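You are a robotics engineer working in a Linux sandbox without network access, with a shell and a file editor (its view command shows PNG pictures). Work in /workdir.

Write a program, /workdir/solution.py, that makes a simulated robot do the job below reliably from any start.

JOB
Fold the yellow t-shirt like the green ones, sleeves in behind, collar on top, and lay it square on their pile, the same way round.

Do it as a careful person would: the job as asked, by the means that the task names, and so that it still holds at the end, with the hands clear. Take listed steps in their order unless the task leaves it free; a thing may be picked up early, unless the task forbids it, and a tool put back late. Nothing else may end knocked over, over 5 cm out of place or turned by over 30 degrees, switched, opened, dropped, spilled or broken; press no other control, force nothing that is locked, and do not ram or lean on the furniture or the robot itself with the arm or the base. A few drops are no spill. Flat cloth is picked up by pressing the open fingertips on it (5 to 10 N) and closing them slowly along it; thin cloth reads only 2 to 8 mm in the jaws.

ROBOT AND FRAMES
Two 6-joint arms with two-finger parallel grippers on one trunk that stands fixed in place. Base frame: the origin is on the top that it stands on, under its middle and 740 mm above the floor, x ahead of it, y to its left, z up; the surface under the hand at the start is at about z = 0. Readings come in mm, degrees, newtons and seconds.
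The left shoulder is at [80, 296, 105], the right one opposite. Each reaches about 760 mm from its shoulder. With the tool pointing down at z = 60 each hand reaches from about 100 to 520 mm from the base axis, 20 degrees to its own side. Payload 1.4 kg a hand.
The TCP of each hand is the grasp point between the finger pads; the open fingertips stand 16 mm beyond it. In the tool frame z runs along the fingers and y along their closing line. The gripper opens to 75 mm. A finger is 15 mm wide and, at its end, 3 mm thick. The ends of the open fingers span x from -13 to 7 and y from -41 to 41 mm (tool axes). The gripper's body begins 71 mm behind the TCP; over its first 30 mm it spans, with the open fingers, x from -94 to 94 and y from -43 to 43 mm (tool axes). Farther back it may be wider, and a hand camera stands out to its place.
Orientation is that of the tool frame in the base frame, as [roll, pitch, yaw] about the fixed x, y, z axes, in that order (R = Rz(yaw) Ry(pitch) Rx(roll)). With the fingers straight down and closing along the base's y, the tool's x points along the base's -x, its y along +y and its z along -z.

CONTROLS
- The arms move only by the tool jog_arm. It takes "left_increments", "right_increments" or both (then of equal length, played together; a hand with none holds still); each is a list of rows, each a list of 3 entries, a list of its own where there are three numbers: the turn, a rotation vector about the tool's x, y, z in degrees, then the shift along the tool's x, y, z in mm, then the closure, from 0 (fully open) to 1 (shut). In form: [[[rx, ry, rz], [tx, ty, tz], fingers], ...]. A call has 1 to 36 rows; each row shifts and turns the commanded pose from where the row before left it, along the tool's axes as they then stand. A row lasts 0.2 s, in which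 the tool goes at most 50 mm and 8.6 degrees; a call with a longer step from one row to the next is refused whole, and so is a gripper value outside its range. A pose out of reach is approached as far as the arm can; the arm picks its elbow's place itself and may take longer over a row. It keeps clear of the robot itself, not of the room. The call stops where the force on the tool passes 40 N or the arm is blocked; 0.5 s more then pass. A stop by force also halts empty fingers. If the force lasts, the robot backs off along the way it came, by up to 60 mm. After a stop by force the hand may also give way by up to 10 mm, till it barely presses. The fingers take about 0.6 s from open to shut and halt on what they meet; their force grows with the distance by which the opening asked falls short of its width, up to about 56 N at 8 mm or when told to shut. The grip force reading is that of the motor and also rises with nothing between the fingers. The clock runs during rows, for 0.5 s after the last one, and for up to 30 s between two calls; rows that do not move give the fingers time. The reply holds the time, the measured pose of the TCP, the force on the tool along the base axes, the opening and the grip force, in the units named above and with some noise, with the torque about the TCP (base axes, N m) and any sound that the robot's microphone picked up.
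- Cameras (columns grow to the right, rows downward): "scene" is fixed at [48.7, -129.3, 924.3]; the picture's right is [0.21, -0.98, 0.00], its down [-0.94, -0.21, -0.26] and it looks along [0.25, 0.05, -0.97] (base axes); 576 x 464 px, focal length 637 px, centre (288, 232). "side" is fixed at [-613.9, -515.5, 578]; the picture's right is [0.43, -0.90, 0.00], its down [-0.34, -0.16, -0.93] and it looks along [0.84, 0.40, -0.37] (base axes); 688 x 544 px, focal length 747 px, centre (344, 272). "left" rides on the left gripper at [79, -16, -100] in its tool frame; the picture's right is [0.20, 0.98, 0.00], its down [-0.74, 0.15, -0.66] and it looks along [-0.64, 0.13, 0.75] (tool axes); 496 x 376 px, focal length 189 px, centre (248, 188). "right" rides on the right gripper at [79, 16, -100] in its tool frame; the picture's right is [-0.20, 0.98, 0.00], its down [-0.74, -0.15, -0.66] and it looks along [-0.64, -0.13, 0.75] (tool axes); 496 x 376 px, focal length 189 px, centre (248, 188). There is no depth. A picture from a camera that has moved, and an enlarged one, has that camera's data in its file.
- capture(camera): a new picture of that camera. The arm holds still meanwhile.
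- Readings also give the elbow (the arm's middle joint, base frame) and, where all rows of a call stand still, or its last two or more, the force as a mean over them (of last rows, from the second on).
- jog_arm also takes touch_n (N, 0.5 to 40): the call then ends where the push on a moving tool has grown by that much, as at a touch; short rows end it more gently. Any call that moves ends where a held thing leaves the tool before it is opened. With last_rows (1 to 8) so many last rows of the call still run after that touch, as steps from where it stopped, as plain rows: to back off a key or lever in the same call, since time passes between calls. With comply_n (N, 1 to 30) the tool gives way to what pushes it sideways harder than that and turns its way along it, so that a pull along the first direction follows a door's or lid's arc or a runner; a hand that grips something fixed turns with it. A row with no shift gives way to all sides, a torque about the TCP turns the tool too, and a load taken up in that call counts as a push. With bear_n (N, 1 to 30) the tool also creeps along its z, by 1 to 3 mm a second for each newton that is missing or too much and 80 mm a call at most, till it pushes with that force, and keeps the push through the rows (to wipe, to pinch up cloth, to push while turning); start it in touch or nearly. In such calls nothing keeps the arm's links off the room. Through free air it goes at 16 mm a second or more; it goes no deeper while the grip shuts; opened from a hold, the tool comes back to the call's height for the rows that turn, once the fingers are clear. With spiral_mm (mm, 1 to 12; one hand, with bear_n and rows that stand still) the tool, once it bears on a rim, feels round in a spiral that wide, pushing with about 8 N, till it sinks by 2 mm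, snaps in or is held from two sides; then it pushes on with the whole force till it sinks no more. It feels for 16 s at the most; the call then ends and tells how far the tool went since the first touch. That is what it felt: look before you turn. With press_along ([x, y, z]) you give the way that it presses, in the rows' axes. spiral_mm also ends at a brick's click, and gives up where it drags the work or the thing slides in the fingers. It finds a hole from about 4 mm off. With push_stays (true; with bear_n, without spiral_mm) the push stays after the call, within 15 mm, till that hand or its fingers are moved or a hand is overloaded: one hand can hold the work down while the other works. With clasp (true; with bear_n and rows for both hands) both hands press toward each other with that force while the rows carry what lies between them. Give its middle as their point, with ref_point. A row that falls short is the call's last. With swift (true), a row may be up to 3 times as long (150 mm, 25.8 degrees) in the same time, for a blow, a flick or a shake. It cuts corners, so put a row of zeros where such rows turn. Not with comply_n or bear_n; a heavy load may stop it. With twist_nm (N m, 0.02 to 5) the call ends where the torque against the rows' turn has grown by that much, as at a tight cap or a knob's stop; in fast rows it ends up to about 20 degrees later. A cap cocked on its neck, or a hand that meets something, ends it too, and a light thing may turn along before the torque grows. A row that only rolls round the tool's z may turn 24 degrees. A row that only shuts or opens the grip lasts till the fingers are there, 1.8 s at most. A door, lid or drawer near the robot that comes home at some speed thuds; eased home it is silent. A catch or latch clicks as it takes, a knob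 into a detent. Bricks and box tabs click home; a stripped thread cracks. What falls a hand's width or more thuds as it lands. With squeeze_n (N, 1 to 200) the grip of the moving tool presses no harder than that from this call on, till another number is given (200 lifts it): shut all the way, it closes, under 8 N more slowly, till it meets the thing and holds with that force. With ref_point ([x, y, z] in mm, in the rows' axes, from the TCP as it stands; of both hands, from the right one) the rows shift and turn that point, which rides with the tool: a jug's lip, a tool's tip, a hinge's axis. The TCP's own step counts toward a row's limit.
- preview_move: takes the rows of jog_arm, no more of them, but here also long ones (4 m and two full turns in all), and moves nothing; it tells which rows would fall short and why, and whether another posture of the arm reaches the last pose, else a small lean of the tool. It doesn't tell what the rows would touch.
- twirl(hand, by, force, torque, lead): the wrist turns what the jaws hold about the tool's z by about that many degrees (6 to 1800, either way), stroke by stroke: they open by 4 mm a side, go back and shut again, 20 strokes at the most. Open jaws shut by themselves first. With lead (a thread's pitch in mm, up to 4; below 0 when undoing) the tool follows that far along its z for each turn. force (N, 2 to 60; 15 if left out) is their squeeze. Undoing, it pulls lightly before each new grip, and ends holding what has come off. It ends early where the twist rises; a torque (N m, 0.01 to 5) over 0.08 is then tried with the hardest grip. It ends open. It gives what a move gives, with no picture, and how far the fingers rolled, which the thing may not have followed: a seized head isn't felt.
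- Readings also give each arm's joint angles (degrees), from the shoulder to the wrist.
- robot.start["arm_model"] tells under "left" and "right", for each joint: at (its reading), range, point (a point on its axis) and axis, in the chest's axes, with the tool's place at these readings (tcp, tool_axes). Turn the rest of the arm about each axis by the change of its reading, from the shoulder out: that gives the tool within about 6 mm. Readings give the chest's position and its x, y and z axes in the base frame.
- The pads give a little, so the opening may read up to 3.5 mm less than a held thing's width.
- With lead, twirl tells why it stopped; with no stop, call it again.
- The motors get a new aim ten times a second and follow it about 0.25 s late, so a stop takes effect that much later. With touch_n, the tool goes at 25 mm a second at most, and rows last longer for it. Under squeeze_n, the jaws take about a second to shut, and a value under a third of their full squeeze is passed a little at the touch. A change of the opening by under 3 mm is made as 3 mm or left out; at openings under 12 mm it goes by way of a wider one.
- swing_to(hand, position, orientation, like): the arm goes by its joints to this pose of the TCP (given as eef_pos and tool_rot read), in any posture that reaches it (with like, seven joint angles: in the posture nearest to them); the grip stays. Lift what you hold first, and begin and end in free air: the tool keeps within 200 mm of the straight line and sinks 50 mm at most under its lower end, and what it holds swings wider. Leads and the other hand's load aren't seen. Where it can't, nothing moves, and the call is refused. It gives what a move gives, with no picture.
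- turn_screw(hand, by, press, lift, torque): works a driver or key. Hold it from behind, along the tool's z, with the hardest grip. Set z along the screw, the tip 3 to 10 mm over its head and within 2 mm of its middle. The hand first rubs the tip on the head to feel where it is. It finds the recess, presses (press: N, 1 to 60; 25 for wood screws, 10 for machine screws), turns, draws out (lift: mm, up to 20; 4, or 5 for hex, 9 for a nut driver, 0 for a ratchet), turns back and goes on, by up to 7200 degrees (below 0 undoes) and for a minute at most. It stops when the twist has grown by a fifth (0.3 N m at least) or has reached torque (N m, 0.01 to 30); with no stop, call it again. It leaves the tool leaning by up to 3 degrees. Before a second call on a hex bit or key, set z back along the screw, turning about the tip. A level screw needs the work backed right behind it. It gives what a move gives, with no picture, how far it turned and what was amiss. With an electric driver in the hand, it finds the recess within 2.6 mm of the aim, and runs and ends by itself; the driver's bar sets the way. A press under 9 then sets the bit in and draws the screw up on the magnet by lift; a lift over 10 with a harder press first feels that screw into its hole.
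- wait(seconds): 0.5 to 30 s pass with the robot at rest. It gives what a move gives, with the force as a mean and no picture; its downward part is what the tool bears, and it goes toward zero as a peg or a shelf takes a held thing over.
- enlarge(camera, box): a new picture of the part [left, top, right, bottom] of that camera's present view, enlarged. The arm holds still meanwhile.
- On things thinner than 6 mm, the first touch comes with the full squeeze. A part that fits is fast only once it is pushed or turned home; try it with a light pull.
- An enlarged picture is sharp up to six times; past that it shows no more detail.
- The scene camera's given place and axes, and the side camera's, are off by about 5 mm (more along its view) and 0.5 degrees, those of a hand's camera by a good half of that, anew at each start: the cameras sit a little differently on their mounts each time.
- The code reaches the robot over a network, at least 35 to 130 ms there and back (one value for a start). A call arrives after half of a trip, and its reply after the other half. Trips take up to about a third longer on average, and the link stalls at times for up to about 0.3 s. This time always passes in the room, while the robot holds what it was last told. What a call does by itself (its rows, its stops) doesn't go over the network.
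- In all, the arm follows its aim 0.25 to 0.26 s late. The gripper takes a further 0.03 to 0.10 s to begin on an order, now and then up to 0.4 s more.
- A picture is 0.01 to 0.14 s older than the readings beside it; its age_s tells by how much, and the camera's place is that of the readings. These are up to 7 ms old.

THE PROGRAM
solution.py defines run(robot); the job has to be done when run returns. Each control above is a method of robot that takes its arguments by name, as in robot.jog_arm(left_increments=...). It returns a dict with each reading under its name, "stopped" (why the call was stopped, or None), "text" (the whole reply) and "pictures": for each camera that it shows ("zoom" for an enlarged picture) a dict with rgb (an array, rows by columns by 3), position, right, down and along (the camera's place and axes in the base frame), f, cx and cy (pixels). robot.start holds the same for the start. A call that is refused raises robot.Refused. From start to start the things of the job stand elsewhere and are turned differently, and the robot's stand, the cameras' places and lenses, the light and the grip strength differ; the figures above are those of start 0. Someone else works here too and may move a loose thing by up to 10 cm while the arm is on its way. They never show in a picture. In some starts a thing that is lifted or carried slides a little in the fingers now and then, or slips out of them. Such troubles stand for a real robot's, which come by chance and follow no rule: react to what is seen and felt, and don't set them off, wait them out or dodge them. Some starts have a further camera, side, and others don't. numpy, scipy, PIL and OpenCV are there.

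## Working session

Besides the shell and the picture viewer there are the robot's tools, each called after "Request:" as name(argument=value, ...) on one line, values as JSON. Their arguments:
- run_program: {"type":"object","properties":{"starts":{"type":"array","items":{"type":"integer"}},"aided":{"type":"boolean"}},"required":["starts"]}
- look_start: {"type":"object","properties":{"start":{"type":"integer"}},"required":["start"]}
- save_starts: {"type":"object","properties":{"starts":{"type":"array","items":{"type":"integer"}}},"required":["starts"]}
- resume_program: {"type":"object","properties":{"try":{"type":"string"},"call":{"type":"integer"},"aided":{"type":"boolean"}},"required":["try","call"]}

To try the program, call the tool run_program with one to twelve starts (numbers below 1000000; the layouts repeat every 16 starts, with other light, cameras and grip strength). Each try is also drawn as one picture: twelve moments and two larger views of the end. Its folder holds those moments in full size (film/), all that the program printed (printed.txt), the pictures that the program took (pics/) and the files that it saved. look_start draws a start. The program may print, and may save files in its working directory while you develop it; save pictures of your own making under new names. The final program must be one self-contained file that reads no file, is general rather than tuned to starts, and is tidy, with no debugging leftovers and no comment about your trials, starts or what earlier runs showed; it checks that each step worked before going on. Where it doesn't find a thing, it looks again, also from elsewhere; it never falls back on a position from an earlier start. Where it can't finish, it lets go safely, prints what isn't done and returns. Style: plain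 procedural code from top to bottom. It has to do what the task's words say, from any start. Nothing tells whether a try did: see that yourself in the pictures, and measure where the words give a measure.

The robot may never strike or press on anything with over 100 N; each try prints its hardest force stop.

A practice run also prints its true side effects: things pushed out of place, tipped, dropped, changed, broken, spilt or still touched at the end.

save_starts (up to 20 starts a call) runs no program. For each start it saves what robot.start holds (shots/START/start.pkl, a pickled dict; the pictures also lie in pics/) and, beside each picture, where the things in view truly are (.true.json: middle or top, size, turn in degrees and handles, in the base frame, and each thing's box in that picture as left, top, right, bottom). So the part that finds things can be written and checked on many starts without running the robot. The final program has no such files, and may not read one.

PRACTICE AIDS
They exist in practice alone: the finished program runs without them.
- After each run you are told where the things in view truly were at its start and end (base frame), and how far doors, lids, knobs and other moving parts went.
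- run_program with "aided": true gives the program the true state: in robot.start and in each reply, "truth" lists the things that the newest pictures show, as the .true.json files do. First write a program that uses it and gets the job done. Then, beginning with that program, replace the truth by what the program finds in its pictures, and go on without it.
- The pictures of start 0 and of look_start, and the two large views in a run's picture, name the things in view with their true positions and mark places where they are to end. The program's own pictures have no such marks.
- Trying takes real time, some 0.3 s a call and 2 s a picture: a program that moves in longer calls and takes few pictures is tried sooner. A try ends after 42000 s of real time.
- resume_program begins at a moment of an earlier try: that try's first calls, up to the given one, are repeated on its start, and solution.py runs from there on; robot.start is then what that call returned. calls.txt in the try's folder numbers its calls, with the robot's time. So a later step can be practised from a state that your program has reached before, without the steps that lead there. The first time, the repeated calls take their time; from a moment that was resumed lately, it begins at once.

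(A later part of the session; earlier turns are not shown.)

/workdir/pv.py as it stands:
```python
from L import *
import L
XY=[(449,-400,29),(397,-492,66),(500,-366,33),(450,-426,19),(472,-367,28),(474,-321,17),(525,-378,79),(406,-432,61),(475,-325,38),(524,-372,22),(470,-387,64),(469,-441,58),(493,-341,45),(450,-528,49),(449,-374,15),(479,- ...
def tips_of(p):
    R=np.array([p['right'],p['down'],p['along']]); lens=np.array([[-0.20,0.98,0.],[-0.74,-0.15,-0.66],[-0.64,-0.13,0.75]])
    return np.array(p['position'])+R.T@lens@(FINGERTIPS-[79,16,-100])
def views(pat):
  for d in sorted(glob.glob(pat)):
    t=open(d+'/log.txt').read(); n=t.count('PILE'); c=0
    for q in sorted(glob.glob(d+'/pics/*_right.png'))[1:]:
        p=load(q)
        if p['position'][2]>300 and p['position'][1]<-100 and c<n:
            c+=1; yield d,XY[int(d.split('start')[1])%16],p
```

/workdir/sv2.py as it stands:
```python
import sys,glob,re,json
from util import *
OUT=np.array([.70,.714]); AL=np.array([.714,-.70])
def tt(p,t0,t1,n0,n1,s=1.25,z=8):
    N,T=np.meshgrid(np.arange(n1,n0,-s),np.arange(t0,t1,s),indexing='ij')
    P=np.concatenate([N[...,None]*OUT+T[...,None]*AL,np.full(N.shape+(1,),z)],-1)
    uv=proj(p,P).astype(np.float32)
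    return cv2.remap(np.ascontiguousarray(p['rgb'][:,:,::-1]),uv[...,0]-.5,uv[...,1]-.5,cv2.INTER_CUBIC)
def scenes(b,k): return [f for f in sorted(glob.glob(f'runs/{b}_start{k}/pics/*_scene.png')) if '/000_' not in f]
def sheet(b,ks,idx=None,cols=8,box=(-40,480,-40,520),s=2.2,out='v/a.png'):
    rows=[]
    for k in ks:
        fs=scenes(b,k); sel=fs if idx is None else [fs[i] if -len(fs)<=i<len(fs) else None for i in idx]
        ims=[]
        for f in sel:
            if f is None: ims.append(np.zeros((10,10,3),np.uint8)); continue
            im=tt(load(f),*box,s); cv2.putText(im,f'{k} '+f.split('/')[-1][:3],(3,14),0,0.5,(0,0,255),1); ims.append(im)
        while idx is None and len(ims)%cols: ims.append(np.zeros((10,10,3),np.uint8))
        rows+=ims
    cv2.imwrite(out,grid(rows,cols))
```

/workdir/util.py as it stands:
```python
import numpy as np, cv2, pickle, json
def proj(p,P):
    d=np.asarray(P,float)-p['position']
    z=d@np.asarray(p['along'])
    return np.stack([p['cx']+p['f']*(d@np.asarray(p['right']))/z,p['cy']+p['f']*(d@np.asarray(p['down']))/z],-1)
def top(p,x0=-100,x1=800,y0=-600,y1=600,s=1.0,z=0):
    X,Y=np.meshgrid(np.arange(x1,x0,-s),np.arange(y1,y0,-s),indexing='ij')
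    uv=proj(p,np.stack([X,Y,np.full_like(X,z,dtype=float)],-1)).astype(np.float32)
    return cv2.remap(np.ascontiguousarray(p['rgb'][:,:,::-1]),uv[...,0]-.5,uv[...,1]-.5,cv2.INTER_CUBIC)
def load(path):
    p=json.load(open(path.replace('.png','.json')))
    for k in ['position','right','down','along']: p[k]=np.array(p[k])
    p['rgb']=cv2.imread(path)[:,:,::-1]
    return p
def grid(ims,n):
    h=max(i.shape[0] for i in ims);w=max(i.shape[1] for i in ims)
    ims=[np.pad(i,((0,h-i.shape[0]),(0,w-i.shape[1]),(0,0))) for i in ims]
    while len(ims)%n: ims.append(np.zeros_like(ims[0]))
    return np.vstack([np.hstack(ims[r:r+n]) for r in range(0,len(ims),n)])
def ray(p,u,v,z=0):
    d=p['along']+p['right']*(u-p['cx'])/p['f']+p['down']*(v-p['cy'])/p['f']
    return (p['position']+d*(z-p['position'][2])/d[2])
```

```bash
cd /workdir && cat tq.py; python tq.py; cat L.py; cat bs.py
```

```text
from L import *
from pv import XY
import time
for k in range(16):
    x,y,hd=XY[k]; p={'middle':np.array([x,y],float),'axis':toward(hd)}
    if left_reach(p['middle'],p['axis'])<FAR-12: continue
    s=step_nearer(p); out=''; m=p['middle']
    for st,ld in [(s,5.)]+[(q,15.) for q in steps_home(m+s,p)[1]]:
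        c,q=push_for(m,p['axis'],st,ld); ax=axes_of('right',q)[0]; m=m+st
        out+=f' | {np.linalg.norm(st):.0f}@{wrap(heading(st)-hd):.0f} c{c:.0f} {q[:2].round().astype(int).tolist()} lead {np.degrees(np.arctan2(ax[:2,2]@unit(st),-ax[2,2])):.0f} dz {ax[2,1]*75*(1-q[6]):.0f}'
    print(k,round(left_reach(p['middle'],p['axis'])),(p['middle']+s).round(),out.replace(', ',','))
1 895 [ 364. -335.]  | 160@36 c27 [422,-611] lead -20 dz 3 | 94@-90 c0 [279,-298] lead 15 dz 0 | 129@-180 c21 [496,-270] lead -0 dz -6
3 780 [ 437. -388.]  | 40@90 c25 [480,-514] lead -15 dz 6 | 40@-90 c1 [407,-300] lead 15 dz 0
6 860 [ 474. -269.]  | 120@36 c51 [576,-488] lead -35 dz 8 | 97@-180 c31 [496,-157] lead -10 dz -6 | 71@-90 c0 [364,-347] lead 15 dz 0
7 830 [ 395. -343.]  | 90@36 c15 [421,-552] lead -5 dz 6 | 73@180 c10 [450,-243] lead 10 dz -6 | 53@-90 c3 [278,-361] lead 15 dz -3
9 777 [ 509. -335.]  | 40@90 c40 [559,-458] lead -30 dz 6 | 40@-90 c1 [474,-249] lead 15 dz -0
10 815 [ 380. -343.]  | 100@90 c35 [554,-428] lead -30 dz 0 | 100@-90 c0 [297,-302] lead 15 dz 0
11 852 [ 342. -362.]  | 150@90 c36 [548,-490] lead -30 dz 3 | 150@-90 c1 [263,-312] lead 15 dz 0
13 909 [ 292. -390.]  | 210@90 c40 [520,-589] lead -35 dz 0 | 210@-90 c1 [221,-329] lead 15 dz -0
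15 767 [ 456. -345.]  | 30@90 c35 [550,-424] lead -25 dz 6 | 30@-90 c1 [385,-285] lead 15 dz 0
import glob,re,pickle,json,numpy as np,cv2
from util import load,grid,top
exec(''.join(open(f).read() for f in sorted(glob.glob('/workdir/parts/[0-7]*.py'))))
def log(*a): print(*a)
def start(i): return pickle.load(open(f'/workdir/shots/{i}/start.pkl','rb'))
def zooms(run): return sorted(glob.glob(f'/workdir/runs/{run}/pics/*zoom.png'))
from sv2 import *
import sys
def stages(d):
    """pack, raised, hung (right cam), laid (right cam), views after"""
    k=d.split('start')[1]; b=d[5:8]; fs=scenes(b,k); out=[]
    if 'raised' not in open(d+'/log.txt').read(): return None
    for f in fs[-3:]: out.append(cv2.resize(tt(load(f),50,390,40,400,1.1),(290,300)))
    n=int(fs[-1].split('/')[-1][:3]); rs=[f for f in sorted(glob.glob(d+'/pics/*_right.png')) if int(f.split('/')[-1][:3])>n]
    for f in rs[:2]: out.append(cv2.resize(cv2.imread(f)[:260,80:420],(330,300)))
    vs=[f for f in rs[2:]]
    for f in (vs[:1]+vs[-1:]):
        im=cv2.imread(f); h=cv2.cvtColor(im,cv2.COLOR_BGR2HSV).astype(int); m=(im[...,0].astype(int)>im[...,2]+12)&(h[...,1]>70)&(h[...,2]>40); m[240:]=0
        y,x=(np.median(np.nonzero(m),axis=1) if m.sum()>5 else (150,150)); x=int(np.clip(x,85,410)); y=int(np.clip(y,85,290))
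        out.append(cv2.resize(im[y-85:y+85,x-85:x+85],(300,300),interpolation=cv2.INTER_CUBIC))
    while len(out)<7: out.append(np.zeros((300,300,3),np.uint8))
    cv2.putText(out[0],k,(3,20),0,0.7,(0,0,255),2)
    r=np.hstack(out); return cv2.resize(r,(2000,280))
if __name__=='__main__':
    rows=[stages(f'runs/{sys.argv[1]}_start{k}') for k in sys.argv[2:]]
    cv2.imwrite('v/a.png',np.vstack([r for r in rows if r is not None]))
```

```bash
cd /workdir && grep -h STOP runs/03[123]_start*/log.txt | cut -c150-330; grep -c STOP runs/03[123]_start*/log.txt | grep -v ":0"; cat runs/033_start74/calls.txt | sed -n 8,14p | cut -c1-400; for s in 65 67 70 71 73 75; do echo == $s; grep -v "^    " runs/033_start$s/log.txt | cut -c1-200; done
```

```text
 the measured one [] [([407.0, -217.0, 10.0], [-3.4, -3.3, -1.6])]
the measured one [] [([424.0, -188.0, 11.0], [-6.5, -4.9, -1.5])]
 the measured one [] [([471.0, -285.0, 1.0], [-2.8, -3.3, -0.5])]
the measured one [] [([607.0, -442.0, 11.0], [-12.7, 2.7, -2.9])]
the measured one [] [([551.0, -602.0, 5.0], [-10.0, 6.2, -1.5])]
runs/031_start65/log.txt:1
runs/031_start71/log.txt:1
runs/031_start75/log.txt:1
runs/033_start74/log.txt:1
runs/033_start77/log.txt:1
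8 13.7 s swing_to
9 14.5 s jog_arm
10 15.3 s jog_arm
11 16.3 s jog_arm
12 17.2 s jog_arm
13 18.0 s jog_arm
14 18.8 s jog_arm
== 65
PILE 6.7 [ 426.1 -490.    67.1    0.3   -5.4    7.1] 1.3 False
PILE 11.1 [ 395.5 -492.2   67.5   -0.8    1.4   18.7] 1.5 True
  corner [ 7. -3.]
PILE 14.1 [ 400.7 -487.2   67.3    0.     0.5   19.2] 1.7 True
STEP [-35. 146.]
  felt 17.4 r [434,-642,6,18,-8,32] e[-8,16,14] gap 54.2
PILE 30.5 [ 391.8 -347.    60.1   -4.1   -1.7    7.2] 1.7 True
  corner [10. 22.]
PILE 33.1 [ 377.4 -327.6   60.    -1.4    0.3   15.1] 2.1 True
STEP [ 77. -32.]
  felt 36.3 r [264,-277,5,13,-6,28] e[-3,2,13] gap 54.2
STEP [ -53. -128.]
  felt 47.3 r [513,-224,5,5,-4,-57] e[-3,-4,13] gap 54.2
== 67
PILE 6.5 [ 490.6 -424.8   17.7   -0.2   -7.8   -2.9] 1.7 True
  corner [-29.  15.]
  corner [-4. -2.]
PILE 11.9 [ 455.3 -422.3   17.2   -0.    -0.7   19.1] 2.1 True
STEP [-12.  38.]
  felt 15.1 r [485,-550,5,15,-5,42] e[-15,7,13] gap 53.8
PILE 25.4 [ 426.3 -369.8   19.3   -0.7    0.8   22.3] 2.1 True
  corner [6. 0.]
PILE 29.2 [ 431.9 -367.6   19.2   -0.3   -0.2   20.4] 2.1 True
STEP [ 17. -57.]
  felt 32.8 r [395,-244,1,2,-14,82] e[-3,3,9] gap 53.8
== 70
PILE 6.6 [ 539.3 -362.1   79.3    2.4    0.5    8.1] 2.3 True
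PILE 11.2 [ 507.7 -397.    81.3   -1.     4.5   18.9] 1.6 True
  corner [ 21. -30.]
  corner [2. 2.]
PILE 15.6 [ 539.  -379.5   80.4    0.9    0.1    5.7] 1.9 True
STEP [-58. 116.]
  felt 19.0 r [615,-534,19,37,-11,40] e[-6,10,27] gap 53.6
PILE 32.2 [ 500.5 -257.    74.5   -1.8   -1.9   -4.8] 1.7 True
  corner [ 6. 20.]
PILE 34.8 [ 483.1 -246.    74.3   -0.4    0.7    2. ] 1.9 True
STEP [ -20. -121.]
  felt 38.3 r [511,-85,6,14,10,-54] e[-6,3,14] gap 54.4
STEP [ 76. -13.]
  felt 51.0 r [338,-343,3,14,1,0] e[-5,5,11] gap 54.2
== 71
PILE 6.5 [ 402.  -434.2   61.6    0.2    1.8   14.3] 2.7 True
PILE 10.9 [ 406.9 -445.2   62.1   -1.6    1.1    8.7] 1.9 True
  corner [11.  4.]
PILE 13.7 [ 408.7 -433.6   61.7    0.5    0.8   10.7] 2.0 True
STEP [-12.  89.]
  felt 17.0 r [433,-593,6,10,-4,43] e[2,6,14] gap 54.3
PILE 27.5 [ 390.6 -331.6   62.3    0.4    1.9   19.1] 1.5 True
  corner [-1. -5.]
PILE 30.1 [ 394.7 -334.4   62.3    0.     1.4   17.9] 1.4 True
STEP [-38. -71.]
  felt 33.6 r [469,-199,6,-2,-11,-46] e[-2,5,14] gap 54.2
STEP [ 52. -28.]
  felt 43.5 r [243,-346,3,8,-6,12] e[-6,-2,11] gap 53.9
== 73
PILE 6.5 [ 550.6 -389.4   19.1   -3.2   -6.3    5.8] 2.0 True
PILE 8.5 [ 533.5 -364.2   17.7   -0.8   -1.8   29.1] 1.6 True
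  corner [-1. -1.]
PILE 12.3 [ 533.  -365.4   17.7   -1.    -1.7   29.5] 1.7 True
STEP [-15.  48.]
  felt 15.5 r [569,-506,0,26,-24,45] e[-12,6,8] gap 54.4
PILE 24.9 [ 533.7 -276.4   17.1   -3.3   -6.5    5.8] 2.8 True
  corner [-28.   2.]
PILE 27.1 [ 506.3 -283.1   16.4   -4.5   -1.4   16.1] 3.4 True
STEP [ 26. -82.]
  felt 30.3 r [465,-158,6,0,-14,91] e[-5,5,14] gap 54.0
== 75
PILE 6.3 [ 472.3 -440.1   61.    -0.2   -0.9   14.3] 1.9 True
PILE 8.5 [ 454.7 -441.6   61.1   -0.4    1.2   18.4] 1.7 True
  corner [ 7. -8.]
PILE 11.4 [ 464.5 -439.4   60.9   -0.2   -0.1   17. ] 1.8 True
STEP [-140.   78.]
  felt 14.6 r [597,-512,5,33,-3,6] e[-2,2,13] gap 53.6
PILE 29.1 [ 304.7 -359.8   66.8   -1.6   -1.1   13. ] 2.4 True
  corner [1. 1.]
PILE 31.3 [ 304.2 -358.2   66.7   -1.2   -1.    14.2] 2.4 True
STEP [157. -87.]
  felt 34.8 r [188,-296,6,7,-14,28] e[-7,-1,14] gap 53.4
```

```bash
cd /workdir && ls runs/033_start74 runs/033_start74/film runs/033_start77/film; cat runs/033_start74/printed.txt | head; cat runs/033_start74/calls.txt | head -12; python - <<E
import cv2,glob,numpy as np
rows=[]
for s in (74,77):
    fs=sorted(glob.glob(f'runs/033_start{s}/film/*.png'))
    print(fs, cv2.imread(fs[0]).shape)
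E
```

```text
runs/033_start74:
calls.txt
film
film.png
log.txt
pics
printed.txt
solution.py

runs/033_start74/film:
00_0s.png
01_7s.png
02_12s.png
03_12s.png
04_17s.png
05_23s.png
06_28s.png
07_34s.png
08_40s.png
09_40s.png
10_47s.png
11_47s.png

runs/033_start77/film:
00_0s.png
01_6s.png
02_6s.png
03_12s.png
04_17s.png
05_17s.png
06_23s.png
07_23s.png
08_28s.png
09_34s.png
10_34s.png
11_34s.png
1 2.4 s jog_arm
2 6.5 s jog_arm
3 6.6 s capture
4 9.5 s jog_arm
5 9.6 s capture
6 11.6 s jog_arm
7 12.9 s jog_arm
8 13.7 s swing_to
9 14.5 s jog_arm
10 15.3 s jog_arm
11 16.3 s jog_arm
12 17.2 s jog_arm
['runs/033_start74/film/00_0s.png', 'runs/033_start74/film/01_7s.png', 'runs/033_start74/film/02_12s.png', 'runs/033_start74/film/03_12s.png', 'runs/033_start74/film/04_17s.png', 'runs/033_start74/film/05_23s.png', 'runs/033_start74/film/06_28s.png', 'runs/033_start74/film/07_34s.png', 'runs/033_start74/film/08_40s.png', 'runs/033_start74/film/09_40s.png', 'runs/033_start74/film/10_47s.png', 'runs/033_start74/film/11_47s.png'] (400, 640, 3)
['runs/033_start77/film/00_0s.png', 'runs/033_start77/film/01_6s.png', 'runs/033_start77/film/02_6s.png', 'runs/033_start77/film/03_12s.png', 'runs/033_start77/film/04_17s.png', 'runs/033_start77/film/05_17s.png', 'runs/033_start77/film/06_23s.png', 'runs/033_start77/film/07_23s.png', 'runs/033_start77/film/08_28s.png', 'runs/033_start77/film/09_34s.png', 'runs/033_start77/film/10_34s.png', 'runs/033_start77/film/11_34s.png'] (400, 640, 3)
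```

```bash
cd /workdir && python - <<E
import cv2,glob,numpy as np
a=[cv2.imread(f'runs/033_start74/film/{f}.png') for f in ('03_12s','04_17s')]
b=[cv2.imread(f'runs/033_start77/film/{f}.png') for f in ('04_17s','05_17s')]
cv2.imwrite('v/a.png',cv2.resize(np.vstack([np.hstack(a),np.hstack(b)]),None,fx=1.4,fy=1.4,interpolation=cv2.INTER_CUBIC))
E
```

```text
(no output)
```

View /workdir/v/a.png

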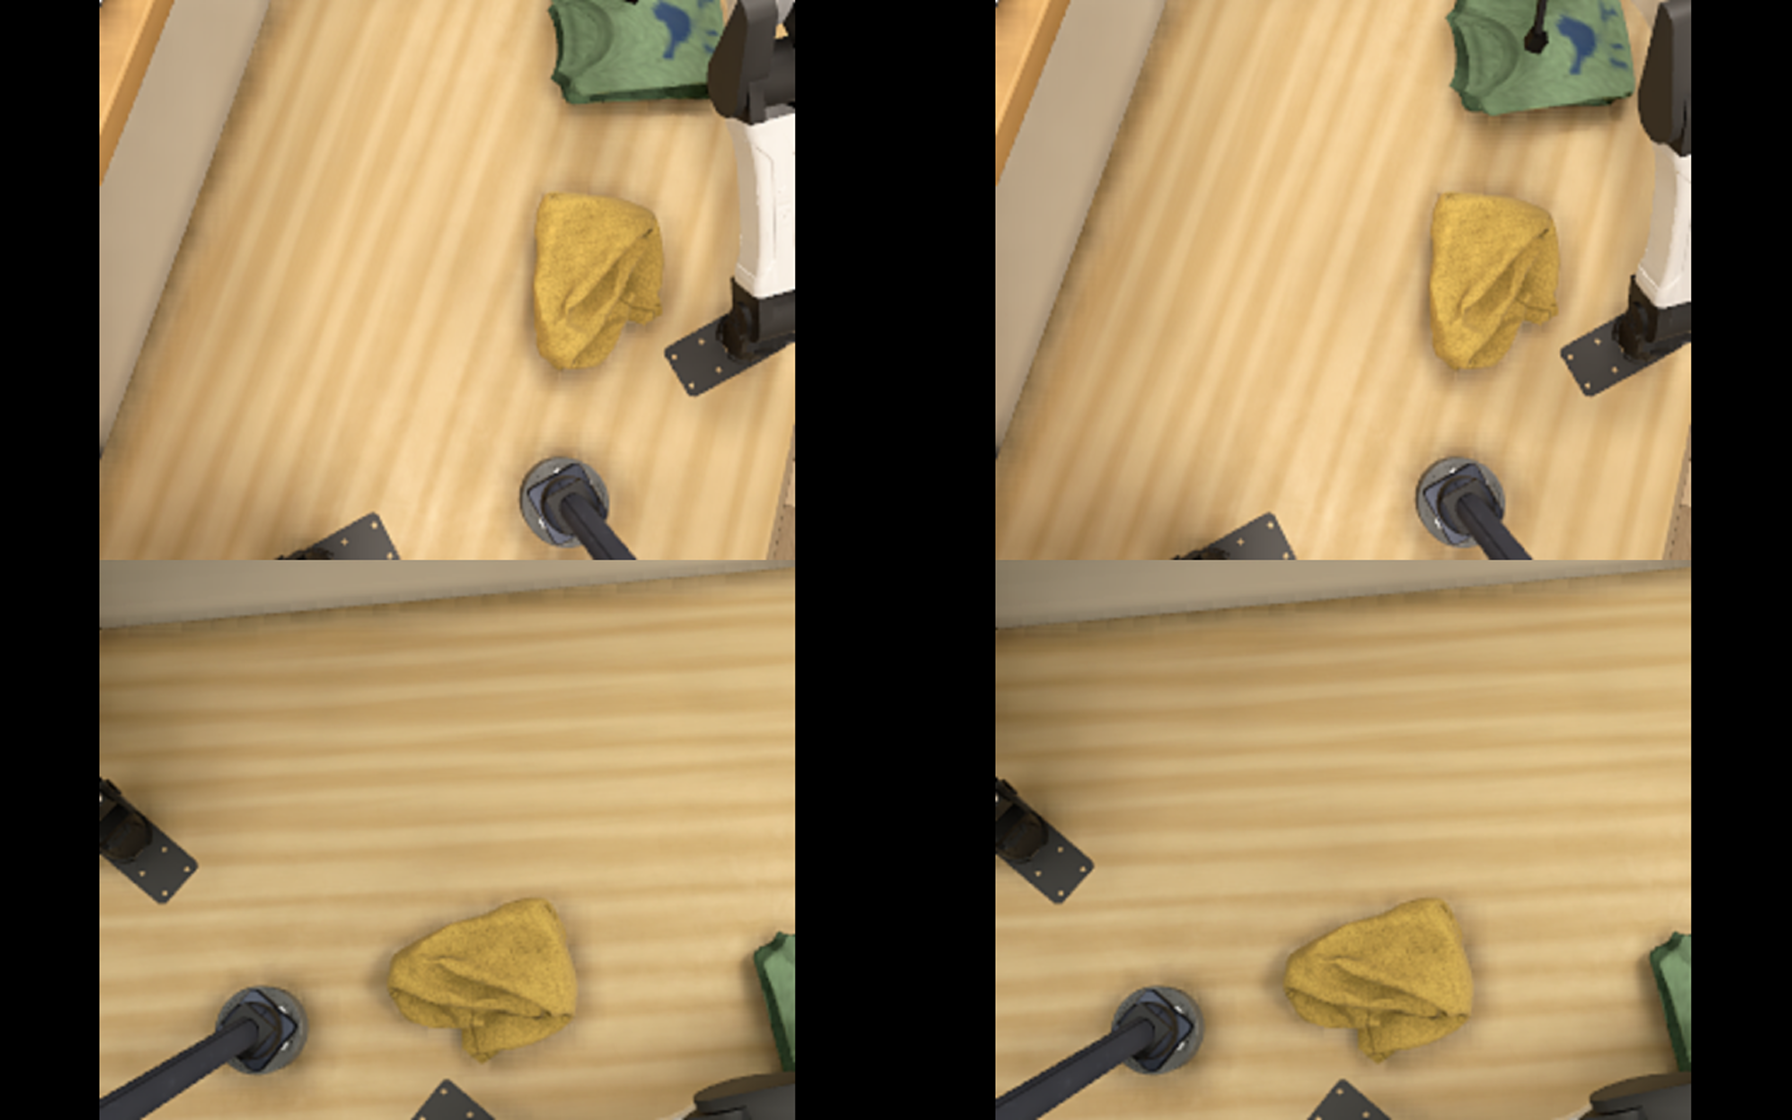

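```bash
cd /workdir && for s in 65 71 74 77; do echo == $s; grep -v "^    [- 0-9]" runs/032_start$s/log.txt | grep -v "truth\|corner"| cut -c1-150; done; python - <<E
import json
d=json.load(open('shots/0/pics/000_side.true.json')) if __import__('os').path.exists('shots/0/pics/000_side.true.json') else None
print(d)
E
```

```text
== 65
   green [397.0, -492.0, 31.0] 66.0 0
   green [397.0, -480.0, 10.0] 63.0 0
PILE 6.6 [ 427.8 -491.3   66.9    0.1   -5.8    6.1] 1.2 False
PILE 11.1 [ 395.3 -493.7   67.3   -1.2    1.3   18.2] 1.6 True
PILE 14.1 [ 400.2 -488.1   67.1   -0.2    0.5   19.1] 1.8 True
STEP [-34. 146.]
  felt 17.3 r [433,-644,6,18,-8,32] e[-8,15,14] gap 54.5
   green [370.0, -331.0, 31.0] 62.0 0
PILE 31.5 [ 377.3 -334.8   63.9   -1.9   -0.4   15.8] 1.8 True
   green [375.0, -335.0, 10.0] 62.0 0
PILE 34.1 [ 372.1 -329.6   63.9   -1.2    0.3   18.3] 1.8 True
STEP [  28. -159.]
  felt 38.4 r [348,-176,7,-3,-15,-76] e[-3,-4,15] gap 52.3
   green [395.0, -495.0, 31.0] 57.0 0
   green [391.0, -458.0, 10.0] 64.0 0
== 71
   green [406.0, -432.0, 31.0] 61.0 0
   green [404.0, -417.0, 10.0] 59.0 0
PILE 6.5 [ 396.9 -432.5   61.8    0.4    2.8   16.3] 2.8 True
PILE 10.8 [ 406.6 -446.    62.2   -1.7    1.1    8.3] 1.8 True
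PILE 13.6 [ 408.  -432.2   61.7    0.8    1.    10.9] 2.0 True
STEP [-12.  89.]
  felt 16.9 r [433,-592,5,10,-4,43] e[2,7,13] gap 54.3
   green [395.0, -336.0, 31.0] 61.0 0
   green [399.0, -335.0, 10.0] 60.0 0
PILE 27.4 [ 396.1 -344.8   62.5   -1.3    1.2   14.8] 1.9 True
PILE 29.9 [ 393.6 -337.    62.3   -0.2    1.6   17.2] 2.1 True
STEP [ 14. -95.]
  felt 34.2 r [372,-180,1,-3,-14,-77] e[-3,1,9] gap 55.0
   green [393.0, -433.0, 31.0] 48.0 0
   green [398.0, -432.0, 10.0] 47.0 0
== 74
   green [470.0, -387.0, 31.0] 64.0 0
   green [469.0, -374.0, 10.0] 62.0 0
PILE 6.6 [ 465.5 -390.9   64.6   -1.2    3.7   22.1] 1.7 True
PILE 9.6 [ 477.9 -386.1   64.2   -0.4    1.4   16.9] 1.9 True
STEP [-14.  79.]
  felt 13.4 r [505,-549,8,17,-11,49] e[-2,6,16] gap 54.5
   green [461.0, -297.0, 31.0] 62.0 0
   green [467.0, -299.0, 10.0] 61.0 0
PILE 23.6 [ 468.7 -305.9   62.6   -1.     0.9   11. ] 1.5 True
PILE 26.2 [ 465.9 -296.2   62.3    0.7    1.4    8.9] 1.6 True
STEP [ 12. -90.]
  felt 30.6 r [444,-137,4,-4,-13,-71] e[-3,6,12] gap 54.5
   green [475.0, -390.0, 31.0] 58.0 0
   green [473.0, -379.0, 10.0] 62.0 0
== 77
PILE 6.5 [ 474.6 -520.8   49.1    3.    -4.5   46.4] 1.9 True
   green [450.0, -528.0, 31.0] 49.0 0
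   green [453.0, -515.0, 10.0] 47.0 0
PILE 9.0 [ 447.4 -538.1   50.1   -1.7   -2.1   27.5] 1.8 True
PILE 11.8 [ 446.2 -518.9   49.9    1.5   -1.8   31.7] 2.2 True
STEP [ 13. 180.]
  felt 15.1 r [424,-684,6,22,-14,45] e[-12,10,14] gap 54.2
   green [474.0, -334.0, 31.0] 42.0 0
   green [479.0, -343.0, 10.0] 44.0 0
PILE 29.0 [ 513.5 -332.5   44.1    0.3   -9.4    6.6] 1.5 True
PILE 32.9 [ 465.8 -331.5   43.     0.3   -0.8   26.9] 2.5 True
STEP [ -20. -187.]
  felt 37.2 r [483,-174,5,-1,-14,-84] e[-2,4,13] gap 55.2
   green [441.0, -519.0, 31.0] 32.0 0
   green [453.0, -520.0, 10.0] 33.0 0
{'time_s': 0.0, 'things': [{'name': 'yellow stamped t-shirt', 'centre': [228.0, -173.0, 30.0], 'corners': [[133.0, -224.0, 2.0], [241.0, -271.0, 35.0], [327.0, -157.0, 50.0], [161.0, -63.0, 19.0]], 'top_z': 78.0, 'own_corners': [[195.0, -189.0, 2.0], [161.0, -141.0, 2.0], [174.0, -181.0, 23.0], [252.0, -148.0, 2.0]], 'lies_open': 0.21, 'neck': [207.0, -104.0, 2.0], 'box': [290, 339, 454, 455]}, {'name': 'folded green t-shirt', 'centre': [449.0, -400.0, 31.0], 'size': [189.0, 229.0, 21.0], 'yaw': -61.0, 'tilt': 0, 'foot_top_z': [21.0, 42.0], 'box': [504, 323, 661, 397]}, {'name': 'folded green t-shirt', 'centre': [455.0, -392.0, 10.0], 'size': [189.0, 229.0, 21.0], 'yaw': -63.0, 'tilt': 0, 'foot_top_z': [-2.0, 22.0], 'box': [500, 336, 651, 407]}]}
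```

```bash
cd /workdir && python - <<E
import cv2,glob,numpy as np
a=cv2.imread('start0/pics/000_side.png'); b=cv2.imread('start0/pics/000_right.png')
print(a.shape,b.shape)
fs=sorted(glob.glob('runs/030_start55/pics/*zoom.png'))
print(fs)
ims=[cv2.resize(a,(1000,790),interpolation=cv2.INTER_CUBIC)]+[cv2.resize(cv2.imread(f),(790,790)) for f in fs[:1]]
cv2.imwrite('v/a.png',np.hstack(ims))
E
```

```text
(544, 688, 3) (376, 496, 3)
['runs/030_start55/pics/119_zoom.png', 'runs/030_start55/pics/124_zoom.png']
```

View /workdir/v/a.png

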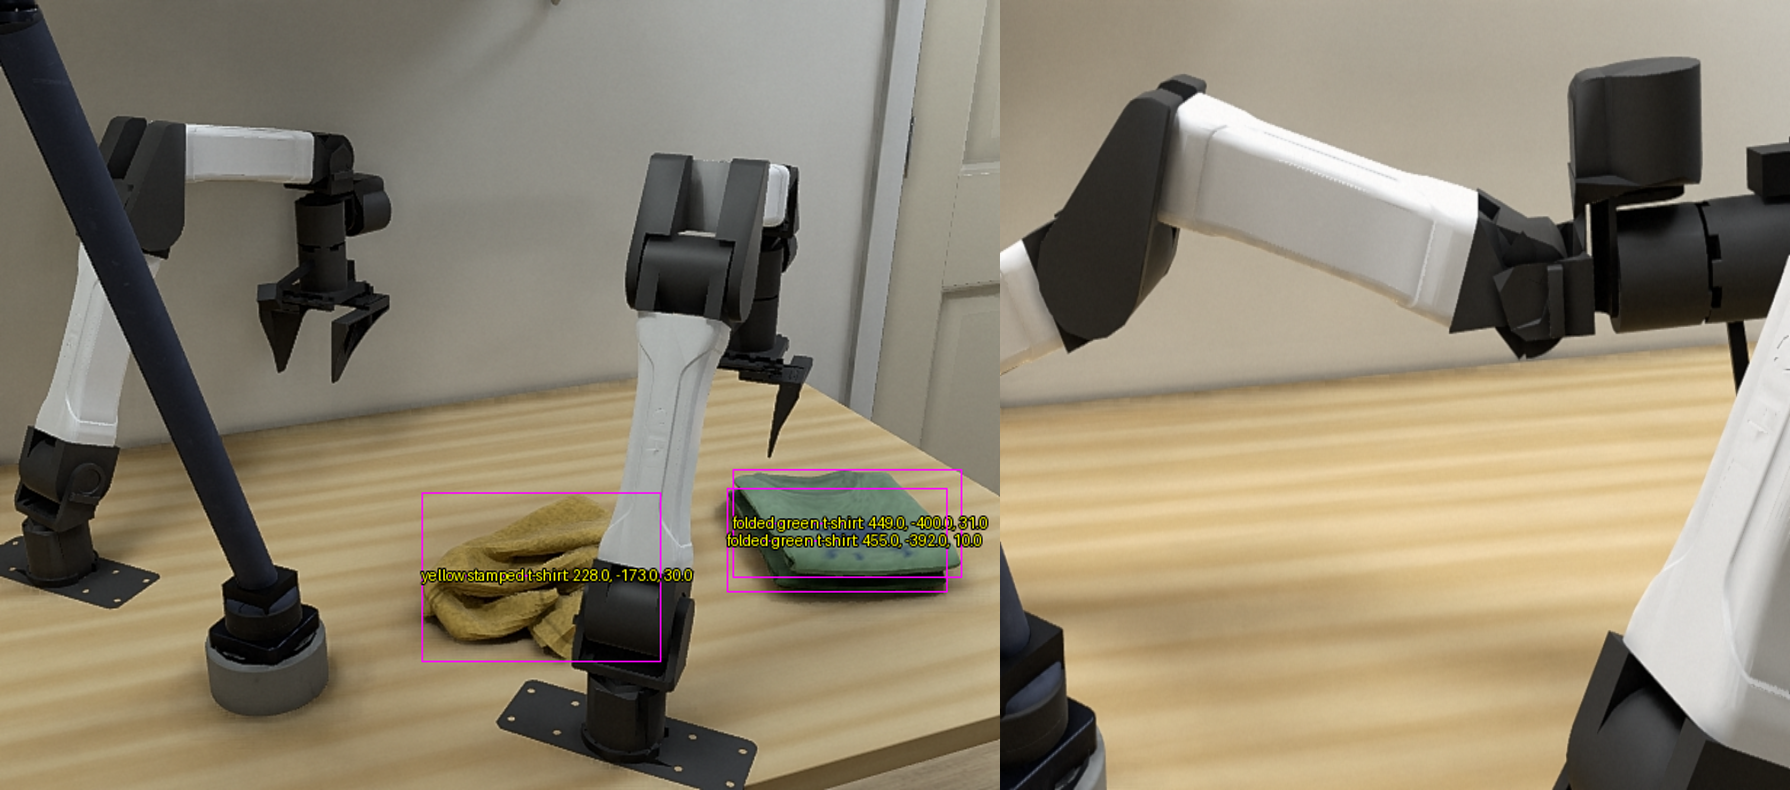

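```bash
cd /workdir && python bs.py 030 48 49 55 58 59; for s in 48 55; do echo == $s; grep -v "green\|hover\|preview" runs/030_start$s/log.txt | cut -c1-210; done
```

```text
== 48
   truth [[[195,-189,2],[161,-141,2],[174,-181,23],[252,-148,2]],[207,-104,2],0.21,78,[[133,-224,2],[241,-271,35],[327,-157,50],[161,-63,19]]]
LOOK 2.6 area 31 print 0 []
  pinch 9.0 r [169,-167,21,0,1,15] e[-1,3,5] gap 1.8
   truth [[[318,17,1],[287,-9,2],[232,-271,7],[329,166,9]],[193,-46,2],0.38,64,[[220,-278,16],[229,-286,19],[375,118,21],[339,174,2]]]
  pinch 21.1 l [339,149,2,1,-1,-20] e[5,-2,15] gap 2.3
   truth [[[387,244,8],[569,26,7],[367,-192,7],[83,82,23]],[204,-68,2],0.75,42,[[364,-214,4],[569,26,7],[393,244,17],[81,92,18]]]
LOOK 32.0 area 110 print 0 ['ends']
  pinch 39.5 l [396,225,1,1,0,38] e[6,1,18] gap 1.6 r [560,35,8,45,2,-2] e[21,5,26] gap 2.6
   truth [[[336,265,10],[567,40,3],[359,-176,1],[109,14,1]],[164,-160,2],0.93,39,[[64,15,11],[309,-234,12],[567,40,3],[336,265,10]]]
  flat 141 325 436 6.0 [216. 427.] 47
LOOK 51.4 area 141 print 0 ['ends', 'hem']
STRIP 51.4 -1.0 [163, 161, 160, 160, 161, 162, 161, 162, 162, 162, 162, 163, 166, 204, 197, 192, 192, 191, 183, 143] 120.0
STRIP 51.4 1.0 [157, 156, 161, 161, 162, 162, 162, 161, 162, 163, 162, 163, 165, 175, 186, 187, 182, 174, 165, 136] 102.0
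  edge left 1.5 [327. 252.   4.]
  edge right 20.5 [97. 51.  5.]
  edge right -14.5 [81. 69.  5.]
  edge right -3.5 [94. 51.  5.]
  pinch 62.7 l [335,242,2,1,-1,-59] e[-1,2,15] gap 2.0 r [105,41,5,-18,1,4] e[-7,-3,19] gap 0.0
  edge right 23.5 [101.  51.   6.]
  edge right -23.5 [83. 75.  4.]
  edge right 6.5 [105.  49.   6.]
  pinch 72.5 r [117,38,5,-18,0,4] e[-7,-4,19] gap 2.0
   truth [[[420,188,33],[567,41,3],[359,-176,1],[184,-41,44]],[162,-151,2],0.74,55,[[306,-231,12],[567,41,3],[390,218,4],[99,-38,10]]]
  past 75.0 [10, 8, 7, 8, 7, 9, 8, 9, 11, 12, 12, 14, 15, 16, 16, 21, 28, 35] [16. 32.]
   truth [[[436,176,26],[567,41,3],[359,-176,1],[207,-60,42]],[162,-151,2],0.73,48,[[306,-231,12],[567,41,3],[397,215,12],[107,-46,10]]]
  past 76.4 [1, 2, 0, 1, 1, 2, 3, 3, 4, 5, 8, 7, 7, 9, 6, 10, 18, 24] [ 3. 16.]
   truth [[[445,168,24],[567,41,3],[359,-176,1],[234,-117,22]],[162,-151,2],0.7,38,[[115,-64,10],[306,-231,12],[567,41,3],[399,211,14]]]
STRIP 82.5 -1.0 [81, 81, 81, 80, 80, 81, 82, 81, 82, 81, 83, 84, 83, 84, 83, 82, 90, 98, 105, 93] 20.0
STRIP 82.5 1.0 [157, 156, 161, 161, 162, 162, 162, 161, 162, 161, 162, 161, 165, 173, 186, 185, 181, 173, 161, 131] 101.0
  edge left 12.5 [550.  30.   9.]
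  edge right -0.5 [ 354. -215.    1.]
  edge left 4.5 [558.  19.  11.]
  pinch 92.3 l [559,26,9,38,25,-38] e[18,-12,27] gap 1.8 r [346,-208,0,2,-1,-28] e[10,-5,17] gap 2.6
   truth [[[478,151,19],[505,103,19],[291,-101,31],[247,-115,21]],[174,-145,2],0.53,50,[[252,-209,6],[546,75,9],[437,202,2],[130,-47,11]]]
  past 94.5 [35, 33, 34, 33, 34, 35, 34, 33, 33, 31, 29, 27, 23, 21, 22, 20, 20, 99] [60. 43.]
   truth [[[453,172,21],[463,138,18],[262,-67,31],[229,-95,16]],[175,-145,2],0.47,55,[[128,-58,9],[247,-198,13],[508,126,14],[408,216,2]]]
  past 96.1 [-16, -12, -7, -4, 0, 2, 6, 5, 6, 7, 6, 7, 6, 5, 6, 6, 5, 4] [-8. 11.]
   truth [[[448,178,19],[466,136,28],[260,-65,33],[231,-96,17]],[176,-145,2],0.48,58,[[127,-59,9],[239,-196,7],[506,127,14],[400,220,2]]]
STRIP 101.7 -1.0 [85, 86, 83, 81, 81, 80, 79, 78, 79, 78, 79, 79, 79, 79, 77, 82, 90, 98, 95, 75] 16.0
STRIP 101.7 1.0 [66, 71, 76, 79, 82, 84, 87, 87, 87, 87, 88, 89, 88, 89, 88, 89, 90, 88, 86, 88] 5.0
  edge left 5.5 [129. -66.   8.]
  pinch 108.8 l [143,-65,6,1,0,12] e[-9,-3,18] gap 2.3
  edge right -4.5 [ 234. -194.    3.]
  edge right 1.5 [ 236. -186.    3.]
  pinch 118.2 r [235,-170,2,2,0,34] e[4,-3,14] gap 2.3
  lifted 121.0 l [145,-79,188,18,1,-31] e[6,-8,-12] gap 2.3 r [231,-182,187,21,20,62] e[0,-6,-13] gap 2.3
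   truth [[[376,110,19],[402,73,28],[227,-105,88],[203,-118,127]],[191,-141,182],0.38,201,[[122,-55,168],[203,-192,197],[448,47,15],[327,155,2]]]
HALF 121.0 344 -7 [-291.   -2.] [array([371., -98.]), array([397.,  88.])] [array([368., -72.]), array([382.,  60.])] [(np.float64(18.509376921644552), np.float64(92.01011661670407)), (np.float64(17.21251939899
  half 125.5 l [344,149,43,18,-6,-31] e[-2,0,7] gap 2.2 r [441,43,50,13,21,104] e[-1,-7,14] gap 2.0
   truth [[[379,110,17],[407,81,17],[370,-11,16],[296,120,9]],[417,110,2],0.28,44,[[208,21,26],[324,-94,23],[469,39,15],[328,175,27]]]
BOX 130.5 [338.  42.] 47 [215. 190.] 0.99 13
   truth [[[379,110,17],[407,81,17],[370,-11,16],[296,120,9]],[417,110,2],0.28,44,[[208,21,26],[324,-94,23],[469,39,15],[328,175,27]]]
PILE 134.9 [ 487.6 -396.8   29.7   -0.8   -7.    -5.3] 1.5 True
   truth [[[379,110,17],[407,81,17],[370,-11,16],[296,120,9]],[417,110,2],0.28,44,[[208,21,26],[324,-94,23],[469,39,15],[328,175,27]]]
  corner [-30.  12.]
   truth [[[379,110,17],[407,81,17],[370,-11,16],[296,120,9]],[417,110,2],0.28,44,[[208,21,26],[324,-94,23],[469,39,15],[328,175,27]]]
  corner [-2. -4.]
PILE 140.2 [ 456.4 -405.3   29.    -2.7   -0.5   12.5] 1.9 True
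  holds left [59. 85.] 56 99
  holds right [ 61. -81.] 58 97
  edge left 7.5 [313. 137.  11.]
  pinch 146.2 l [326,122,9,1,-1,-71] e[-5,2,18] gap 4.7
  edge right 18.5 [438.  27.  12.]
  pinch 154.1 r [432,38,10,23,5,-12] e[16,2,23] gap 6.0
TURN [0. 0.] 29 2 [[64,4,-44],[72,12,-3],[72,16,-5],[72,12,-4],[88,8,0],[84,8,0],[76,4,-25],[72,-4,-58],[76,-12,-77]] [[28,32,-21],[28,52,-61],[44,52,-45],[44,48,-48],[44,56,-52],[32,52,-63],[20,44,-65],[12,28,
   truth [[[386,106,19],[407,80,17],[366,-15,55],[299,49,113]],[318,16,166],0.24,217,[[212,2,38],[340,-105,39],[461,43,4],[331,148,2]]]
  raised 157.5 l [238,31,175,73,11,-6] e[-3,-4,0] gap 4.5 r [339,-49,166,29,53,-57] e[0,2,-9] gap 4.5
  left behind 34.0
  hung 161.2 l [324,-399,233,89,9,-1] e[-4,2,10] gap 4.5 r [391,-511,208,42,56,-53] e[-5,1,-15] gap 4.3
   truth [[[342,-263,18],[372,-271,16],[419,-472,101],[362,-400,160]],[389,-442,229],0.26,270,[[298,-456,109],[386,-536,177],[437,-276,14],[274,-256,2]]]
   truth [[[342,-263,18],[372,-271,16],[419,-472,101],[368,-408,161]],[389,-442,230],0.26,270,[[297,-456,109],[386,-536,177],[437,-276,14],[274,-256,2]]]
  laid 165.0 l [467,-327,79,78,-10,-74] e[3,0,9] gap 4.5 r [528,-435,67,11,19,-55] e[-7,3,-3] gap 4.3
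   truth [[[338,-271,18],[367,-276,15],[433,-448,42],[437,-368,42]],[530,-370,43],0.33,90,[[278,-399,47],[550,-444,68],[508,-303,81],[267,-271,2]]]
   truth [[[338,-271,18],[367,-276,15],[433,-448,43],[437,-368,42]],[530,-370,43],0.33,90,[[278,-400,47],[550,-445,68],[528,-324,52],[267,-271,2]]]
   truth [[[333,-273,18],[361,-278,17],[436,-431,43],[428,-351,42]],[521,-340,43],0.32,88,[[270,-402,40],[561,-414,42],[510,-292,43],[263,-271,2]]]
OFF 173.7 [-13.  28.] [-127.  -64.] [101. 172.]
  pinch 179.1 r [454,-451,44,3,4,-58] e[-4,-7,20] gap 4.2
  drawn 181.5 r [475,-477,59,3,2,-59] e[-1,5,-5] gap 3.8
   truth [[[311,-289,18],[340,-287,13],[450,-437,43],[430,-353,43]],[531,-346,43],0.35,83,[[286,-431,42],[576,-410,48],[516,-297,43],[244,-306,2]]]
OFF 185.7 [-18.  12.] [-140.  -80.] [103. 156.]
  pinch 190.9 r [502,-365,41,4,-6,-119] e[4,-7,18] gap 3.6
  drawn 193.4 r [518,-357,61,1,0,-117] e[4,-7,-3] gap 3.5
   truth [[[313,-293,17],[339,-289,12],[452,-436,42],[442,-351,43]],[555,-349,43],0.35,82,[[281,-412,44],[593,-410,39],[509,-270,48],[243,-313,2]]]
OFF 197.6 [-8. 14.] [-136.  -78.] [120. 153.]
  pinch 203.1 r [465,-460,45,6,9,-58] e[-4,-6,21] gap 4.4
  drawn 205.1 r [475,-472,61,3,2,-59] e[-1,1,-5] gap 3.8
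   truth [[[307,-300,18],[336,-298,12],[457,-438,43],[443,-353,42]],[562,-352,43],0.35,81,[[442,-490,51],[590,-418,25],[502,-269,50],[241,-329,2]]]
OFF 209.5 [-10.  30.] [-139.  -83.] [119. 143.]
BOX 209.5 [ 429. -392.] 9 [291. 200.] 0.8 15
FINAL [-17.  25.] -20 [291. 200.]
FAULT the t-shirt is not the same way round as the others
== 55
   truth [[[195,-189,2],[161,-141,2],[174,-181,23],[252,-148,2]],[207,-104,2],0.21,78,[[133,-224,2],[241,-271,35],[327,-157,50],[161,-63,19]]]
LOOK 2.5 area 30 print 0 []
  pinch 9.0 r [170,-169,21,0,1,14] e[-2,2,5] gap 4.0
   truth [[[282,24,2],[283,-3,1],[239,-270,11],[348,169,8]],[205,-36,3],0.41,45,[[224,-273,27],[252,-274,25],[413,112,14],[348,169,8]]]
  pinch 21.2 l [363,147,2,1,-2,-12] e[5,-3,18] gap 2.9
   truth [[[355,257,5],[514,44,2],[366,-192,4],[80,101,20]],[212,-55,2],0.71,42,[[359,-217,9],[534,51,3],[353,263,15],[75,97,11]]]
LOOK 32.2 area 105 print 0 ['ends']
  pinch 40.5 l [354,243,3,1,0,38] e[6,1,17] gap 6.8 r [525,58,12,40,1,-1] e[18,5,27] gap 3.6
   truth [[[351,263,5],[535,48,2],[363,-151,10],[131,18,1]],[182,-154,2],0.91,32,[[77,20,10],[318,-226,7],[553,42,3],[351,263,5]]]
  flat 136 321 424 10.0 [218. 434.] 48
LOOK 53.1 area 136 print 0 ['ends', 'hem']
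STRIP 53.1 -1.0 [158, 157, 157, 158, 158, 159, 158, 159, 160, 160, 161, 161, 203, 204, 195, 193, 191, 191, 164] 120.0
STRIP 53.1 1.0 [145, 151, 157, 159, 160, 160, 160, 161, 160, 160, 160, 161, 177, 194, 187, 181, 173, 166, 155] 109.0
  edge left 10.5 [345. 255.   4.]
  edge right 14.5 [102.  49.   8.]
  edge left 6.5 [333. 258.   0.]
  edge right -4.5 [95. 64.  8.]
  pinch 62.5 l [343,248,-1,3,3,-60] e[-2,-3,15] gap 2.2 r [105,44,7,-17,0,17] e[-4,-1,20] gap 0.7
  edge right 3.5 [106.  48.   8.]
  pinch 69.3 r [117,43,7,2,1,18] e[-7,5,19] gap 2.5
   truth [[[412,194,35],[524,58,1],[363,-149,10],[199,-78,18]],[181,-154,2],0.7,46,[[118,-83,10],[318,-224,7],[542,59,11],[389,223,7]]]
  past 71.5 [16, 17, 17, 14, 14, 13, 13, 11, 11, 10, 8, 8, 6, 6, 7, 8, 9, 9] [31. 16.]
   truth [[[439,172,22],[524,58,2],[363,-149,10],[208,-80,16]],[181,-154,2],0.68,47,[[119,-84,12],[318,-224,7],[542,59,10],[401,212,9]]]
  past 73.0 [-3, -1, 0, 0, 2, 3, 3, 4, 5, 6, 6, 5, 5, 4, 4, 5, 8, 7] [-1. 10.]
   truth [[[445,168,12],[524,58,2],[363,-149,10],[205,-83,19]],[182,-154,2],0.68,46,[[122,-92,8],[318,-224,7],[543,58,10],[399,214,10]]]
STRIP 83.1 -1.0 [83, 87, 88, 87, 90, 89, 89, 89, 90, 89, 89, 90, 88, 86, 87, 87, 88, 88, 89] 5.0
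STRIP 83.1 1.0 [130, 137, 146, 148, 148, 151, 152, 153, 154, 154, 156, 158, 177, 193, 185, 177, 170, 163, 152] 108.0
  edge left 17.5 [538.  44.  11.]
  edge right -9.5 [ 368. -202.    1.]
  edge left 3.5 [550.  29.  14.]
  edge right -8.5 [ 361. -193.    2.]
  edge right -8.5 [ 353. -187.    2.]
  pinch 96.3 l [554,32,12,34,21,-40] e[21,-17,26] gap 3.2 r [344,-179,2,3,0,-28] e[11,-4,18] gap 2.5
   truth [[[476,153,12],[489,87,7],[301,-79,25],[214,-74,19]],[186,-143,2],0.46,46,[[131,-76,9],[237,-192,7],[520,86,11],[437,204,10]]]
  past 98.8 [6, -2, -3, -11, -5, -2, 1, 2, 2, 3, 2, 0, -1, -3, -3, -5, -5, -7] [-5. -6.]
   truth [[[476,153,12],[493,84,8],[301,-78,24],[214,-74,19]],[186,-143,2],0.46,46,[[131,-76,9],[237,-192,8],[524,82,11],[437,204,10]]]
  past 99.8 [11, 1, 0, -10, -2, 0, 1, 3, 4, 4, 2, 0, 1, -2, -3, -5, -6, -7] [-0. -5.]
   truth [[[476,153,12],[493,87,12],[305,-75,18],[211,-75,18]],[186,-143,2],0.46,47,[[215,-192,2],[524,82,10],[437,204,10],[130,-76,9]]]
STRIP 110.0 -1.0 [56, 61, 64, 66, 68, 71, 73, 73, 75, 78, 78, 80, 80, 82, 85, 87, 88, 90, 91] 7.0
STRIP 110.0 1.0 [97, 88, 88, 79, 82, 86, 89, 90, 90, 91, 88, 87, 86, 84, 83, 82, 79, 78, 76] 12.0
  edge left 2.5 [134. -86.  12.]
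  pinch 117.2 l [146,-85,10,1,-1,10] e[-10,0,22] gap 2.5
  edge right -4.5 [ 225. -187.    2.]
  edge right 2.5 [ 227. -179.    2.]
  pinch 126.7 r [225,-162,2,3,1,36] e[4,0,15] gap 2.5
  lifted 129.5 l [154,-97,205,21,2,-33] e[9,-7,5] gap 2.2 r [226,-177,188,31,30,64] e[5,-8,-12] gap 2.5
   truth [[[389,71,12],[412,2,13],[265,-127,80],[186,-76,145]],[185,-162,182],0.35,203,[[235,-187,196],[441,10,12],[350,121,11],[129,-86,193]]]
HALF 129.5 330 10 [-283.   21.] [array([388., -91.]), array([406.,  68.])] [array([385., -65.]), array([392.,  39.])] [(np.float64(9.365594864578346), np.float64(58.07607723915389)), (np.float64(32.172111260071
  half 133.5 l [361,101,37,16,-4,-37] e[-1,-5,1] gap 2.2 r [432,29,44,10,34,102] e[-1,-5,8] gap 2.5
   truth [[[388,73,8],[417,8,8],[358,-39,31],[282,77,10]],[420,73,2],0.25,46,[[211,-16,16],[354,-129,17],[460,31,36],[335,123,18]]]
BOX 138.3 [342.   5.] 52 [205. 178.] 0.99 9
   truth [[[388,73,8],[417,8,8],[358,-39,31],[282,77,10]],[420,73,2],0.25,46,[[211,-16,16],[354,-129,17],[460,31,36],[335,123,18]]]
PILE 142.8 [ 405.7 -435.9   61.6   -1.2    1.5   15.6] 2.5 True
   truth [[[388,73,8],[417,8,8],[358,-39,31],[282,77,10]],[420,73,2],0.25,46,[[211,-16,16],[354,-129,17],[460,31,36],[335,123,18]]]
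PILE 147.3 [ 403.8 -451.6   61.6   -0.9    2.2   10.2] 1.8 True
   truth [[[388,73,8],[417,8,8],[358,-39,31],[282,77,10]],[420,73,2],0.25,46,[[211,-16,16],[354,-129,17],[460,31,36],[335,123,18]]]
  corner [27. -1.]
PILE 150.1 [ 417.7 -428.8   60.8    3.3   -0.2   10.4] 2.3 True
  holds left [82. 68.] 75 84
  holds right [ 49. -76.] 48 86
  edge left 17.5 [335. 105.   8.]
  pinch 156.5 l [349,87,6,1,-1,-78] e[-1,2,17] gap 7.2
  edge right 7.5 [433.  -2.  15.]
  pinch 164.6 r [425,5,14,13,4,-20] e[13,0,25] gap 4.0
TURN [90.  0.] 61 1 [[64,8,-47],[72,16,-5],[72,20,-7],[72,28,-9],[100,4,-5],[92,0,-6],[76,28,-32],[56,28,-75],[56,16,-91]] [[16,32,-34],[24,48,-66],[40,48,-50],[36,48,-58],[36,48,-57],[28,48,-67],[16,40,-79],[8
   truth [[[311,-16,174],[354,48,2],[374,-54,37],[249,18,114]],[332,-16,174],0.17,205,[[218,-63,50],[381,-119,112],[376,54,11],[314,67,32]]]
  raised 168.2 l [271,-8,171,72,15,-8] e[-2,-2,-4] gap 6.5 r [348,-91,166,24,48,-64] e[4,0,-9] gap 4.0
  left behind 5.0
  hung 171.7 l [373,-403,223,98,5,-6] e[-2,3,-2] gap 6.5 r [455,-475,215,36,50,-57] e[-4,4,-10] gap 4.0
   truth [[[404,-402,217],[410,-295,28],[480,-440,78],[370,-386,152]],[427,-401,220],0.16,252,[[398,-495,119],[508,-458,190],[410,-295,28],[329,-452,67]]]
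   truth [[[404,-402,217],[410,-295,28],[480,-439,78],[370,-385,152]],[427,-400,220],0.16,252,[[398,-495,119],[508,-458,191],[410,-295,28],[331,-451,65]]]
  laid 176.7 l [455,-255,29,55,17,-90] e[0,0,-18] gap 6.1 r [536,-340,43,6,15,-76] e[-10,1,-5] gap 3.6
   truth [[[507,-255,6],[413,-289,2],[498,-425,46],[416,-283,26]],[525,-267,6],0.23,93,[[357,-306,34],[499,-452,64],[574,-306,16],[460,-224,30]]]
   truth [[[507,-255,6],[413,-289,2],[498,-426,46],[416,-283,26]],[525,-267,6],0.23,93,[[357,-306,34],[499,-452,64],[574,-306,16],[460,-224,30]]]
   truth [[[511,-258,5],[413,-290,1],[498,-425,46],[416,-280,25]],[530,-264,2],0.24,93,[[357,-307,34],[499,-451,64],[574,-324,1],[446,-215,19]]]
OFF 187.1 [118.  -9.] [  19. -105.] [188.  88.]
  pinch 193.5 r [447,-393,47,2,4,21] e[4,3,20] gap 5.0
  drawn 196.9 r [381,-497,52,-2,3,4] e[6,8,-15] gap 5.0
   truth [[[484,-365,46],[423,-334,46],[446,-515,45],[385,-362,53]],[494,-355,47],0.26,84,[[307,-454,51],[469,-534,45],[536,-380,38],[421,-308,60]]]
OFF 201.8 [ 11. -11.] [ -96. -101.] [117.  80.]
BOX 201.8 [ 433. -425.] 56 [213. 188.] 0.91 15
FINAL [ 11. -11.] -5 [213. 188.]
FAULT None
```

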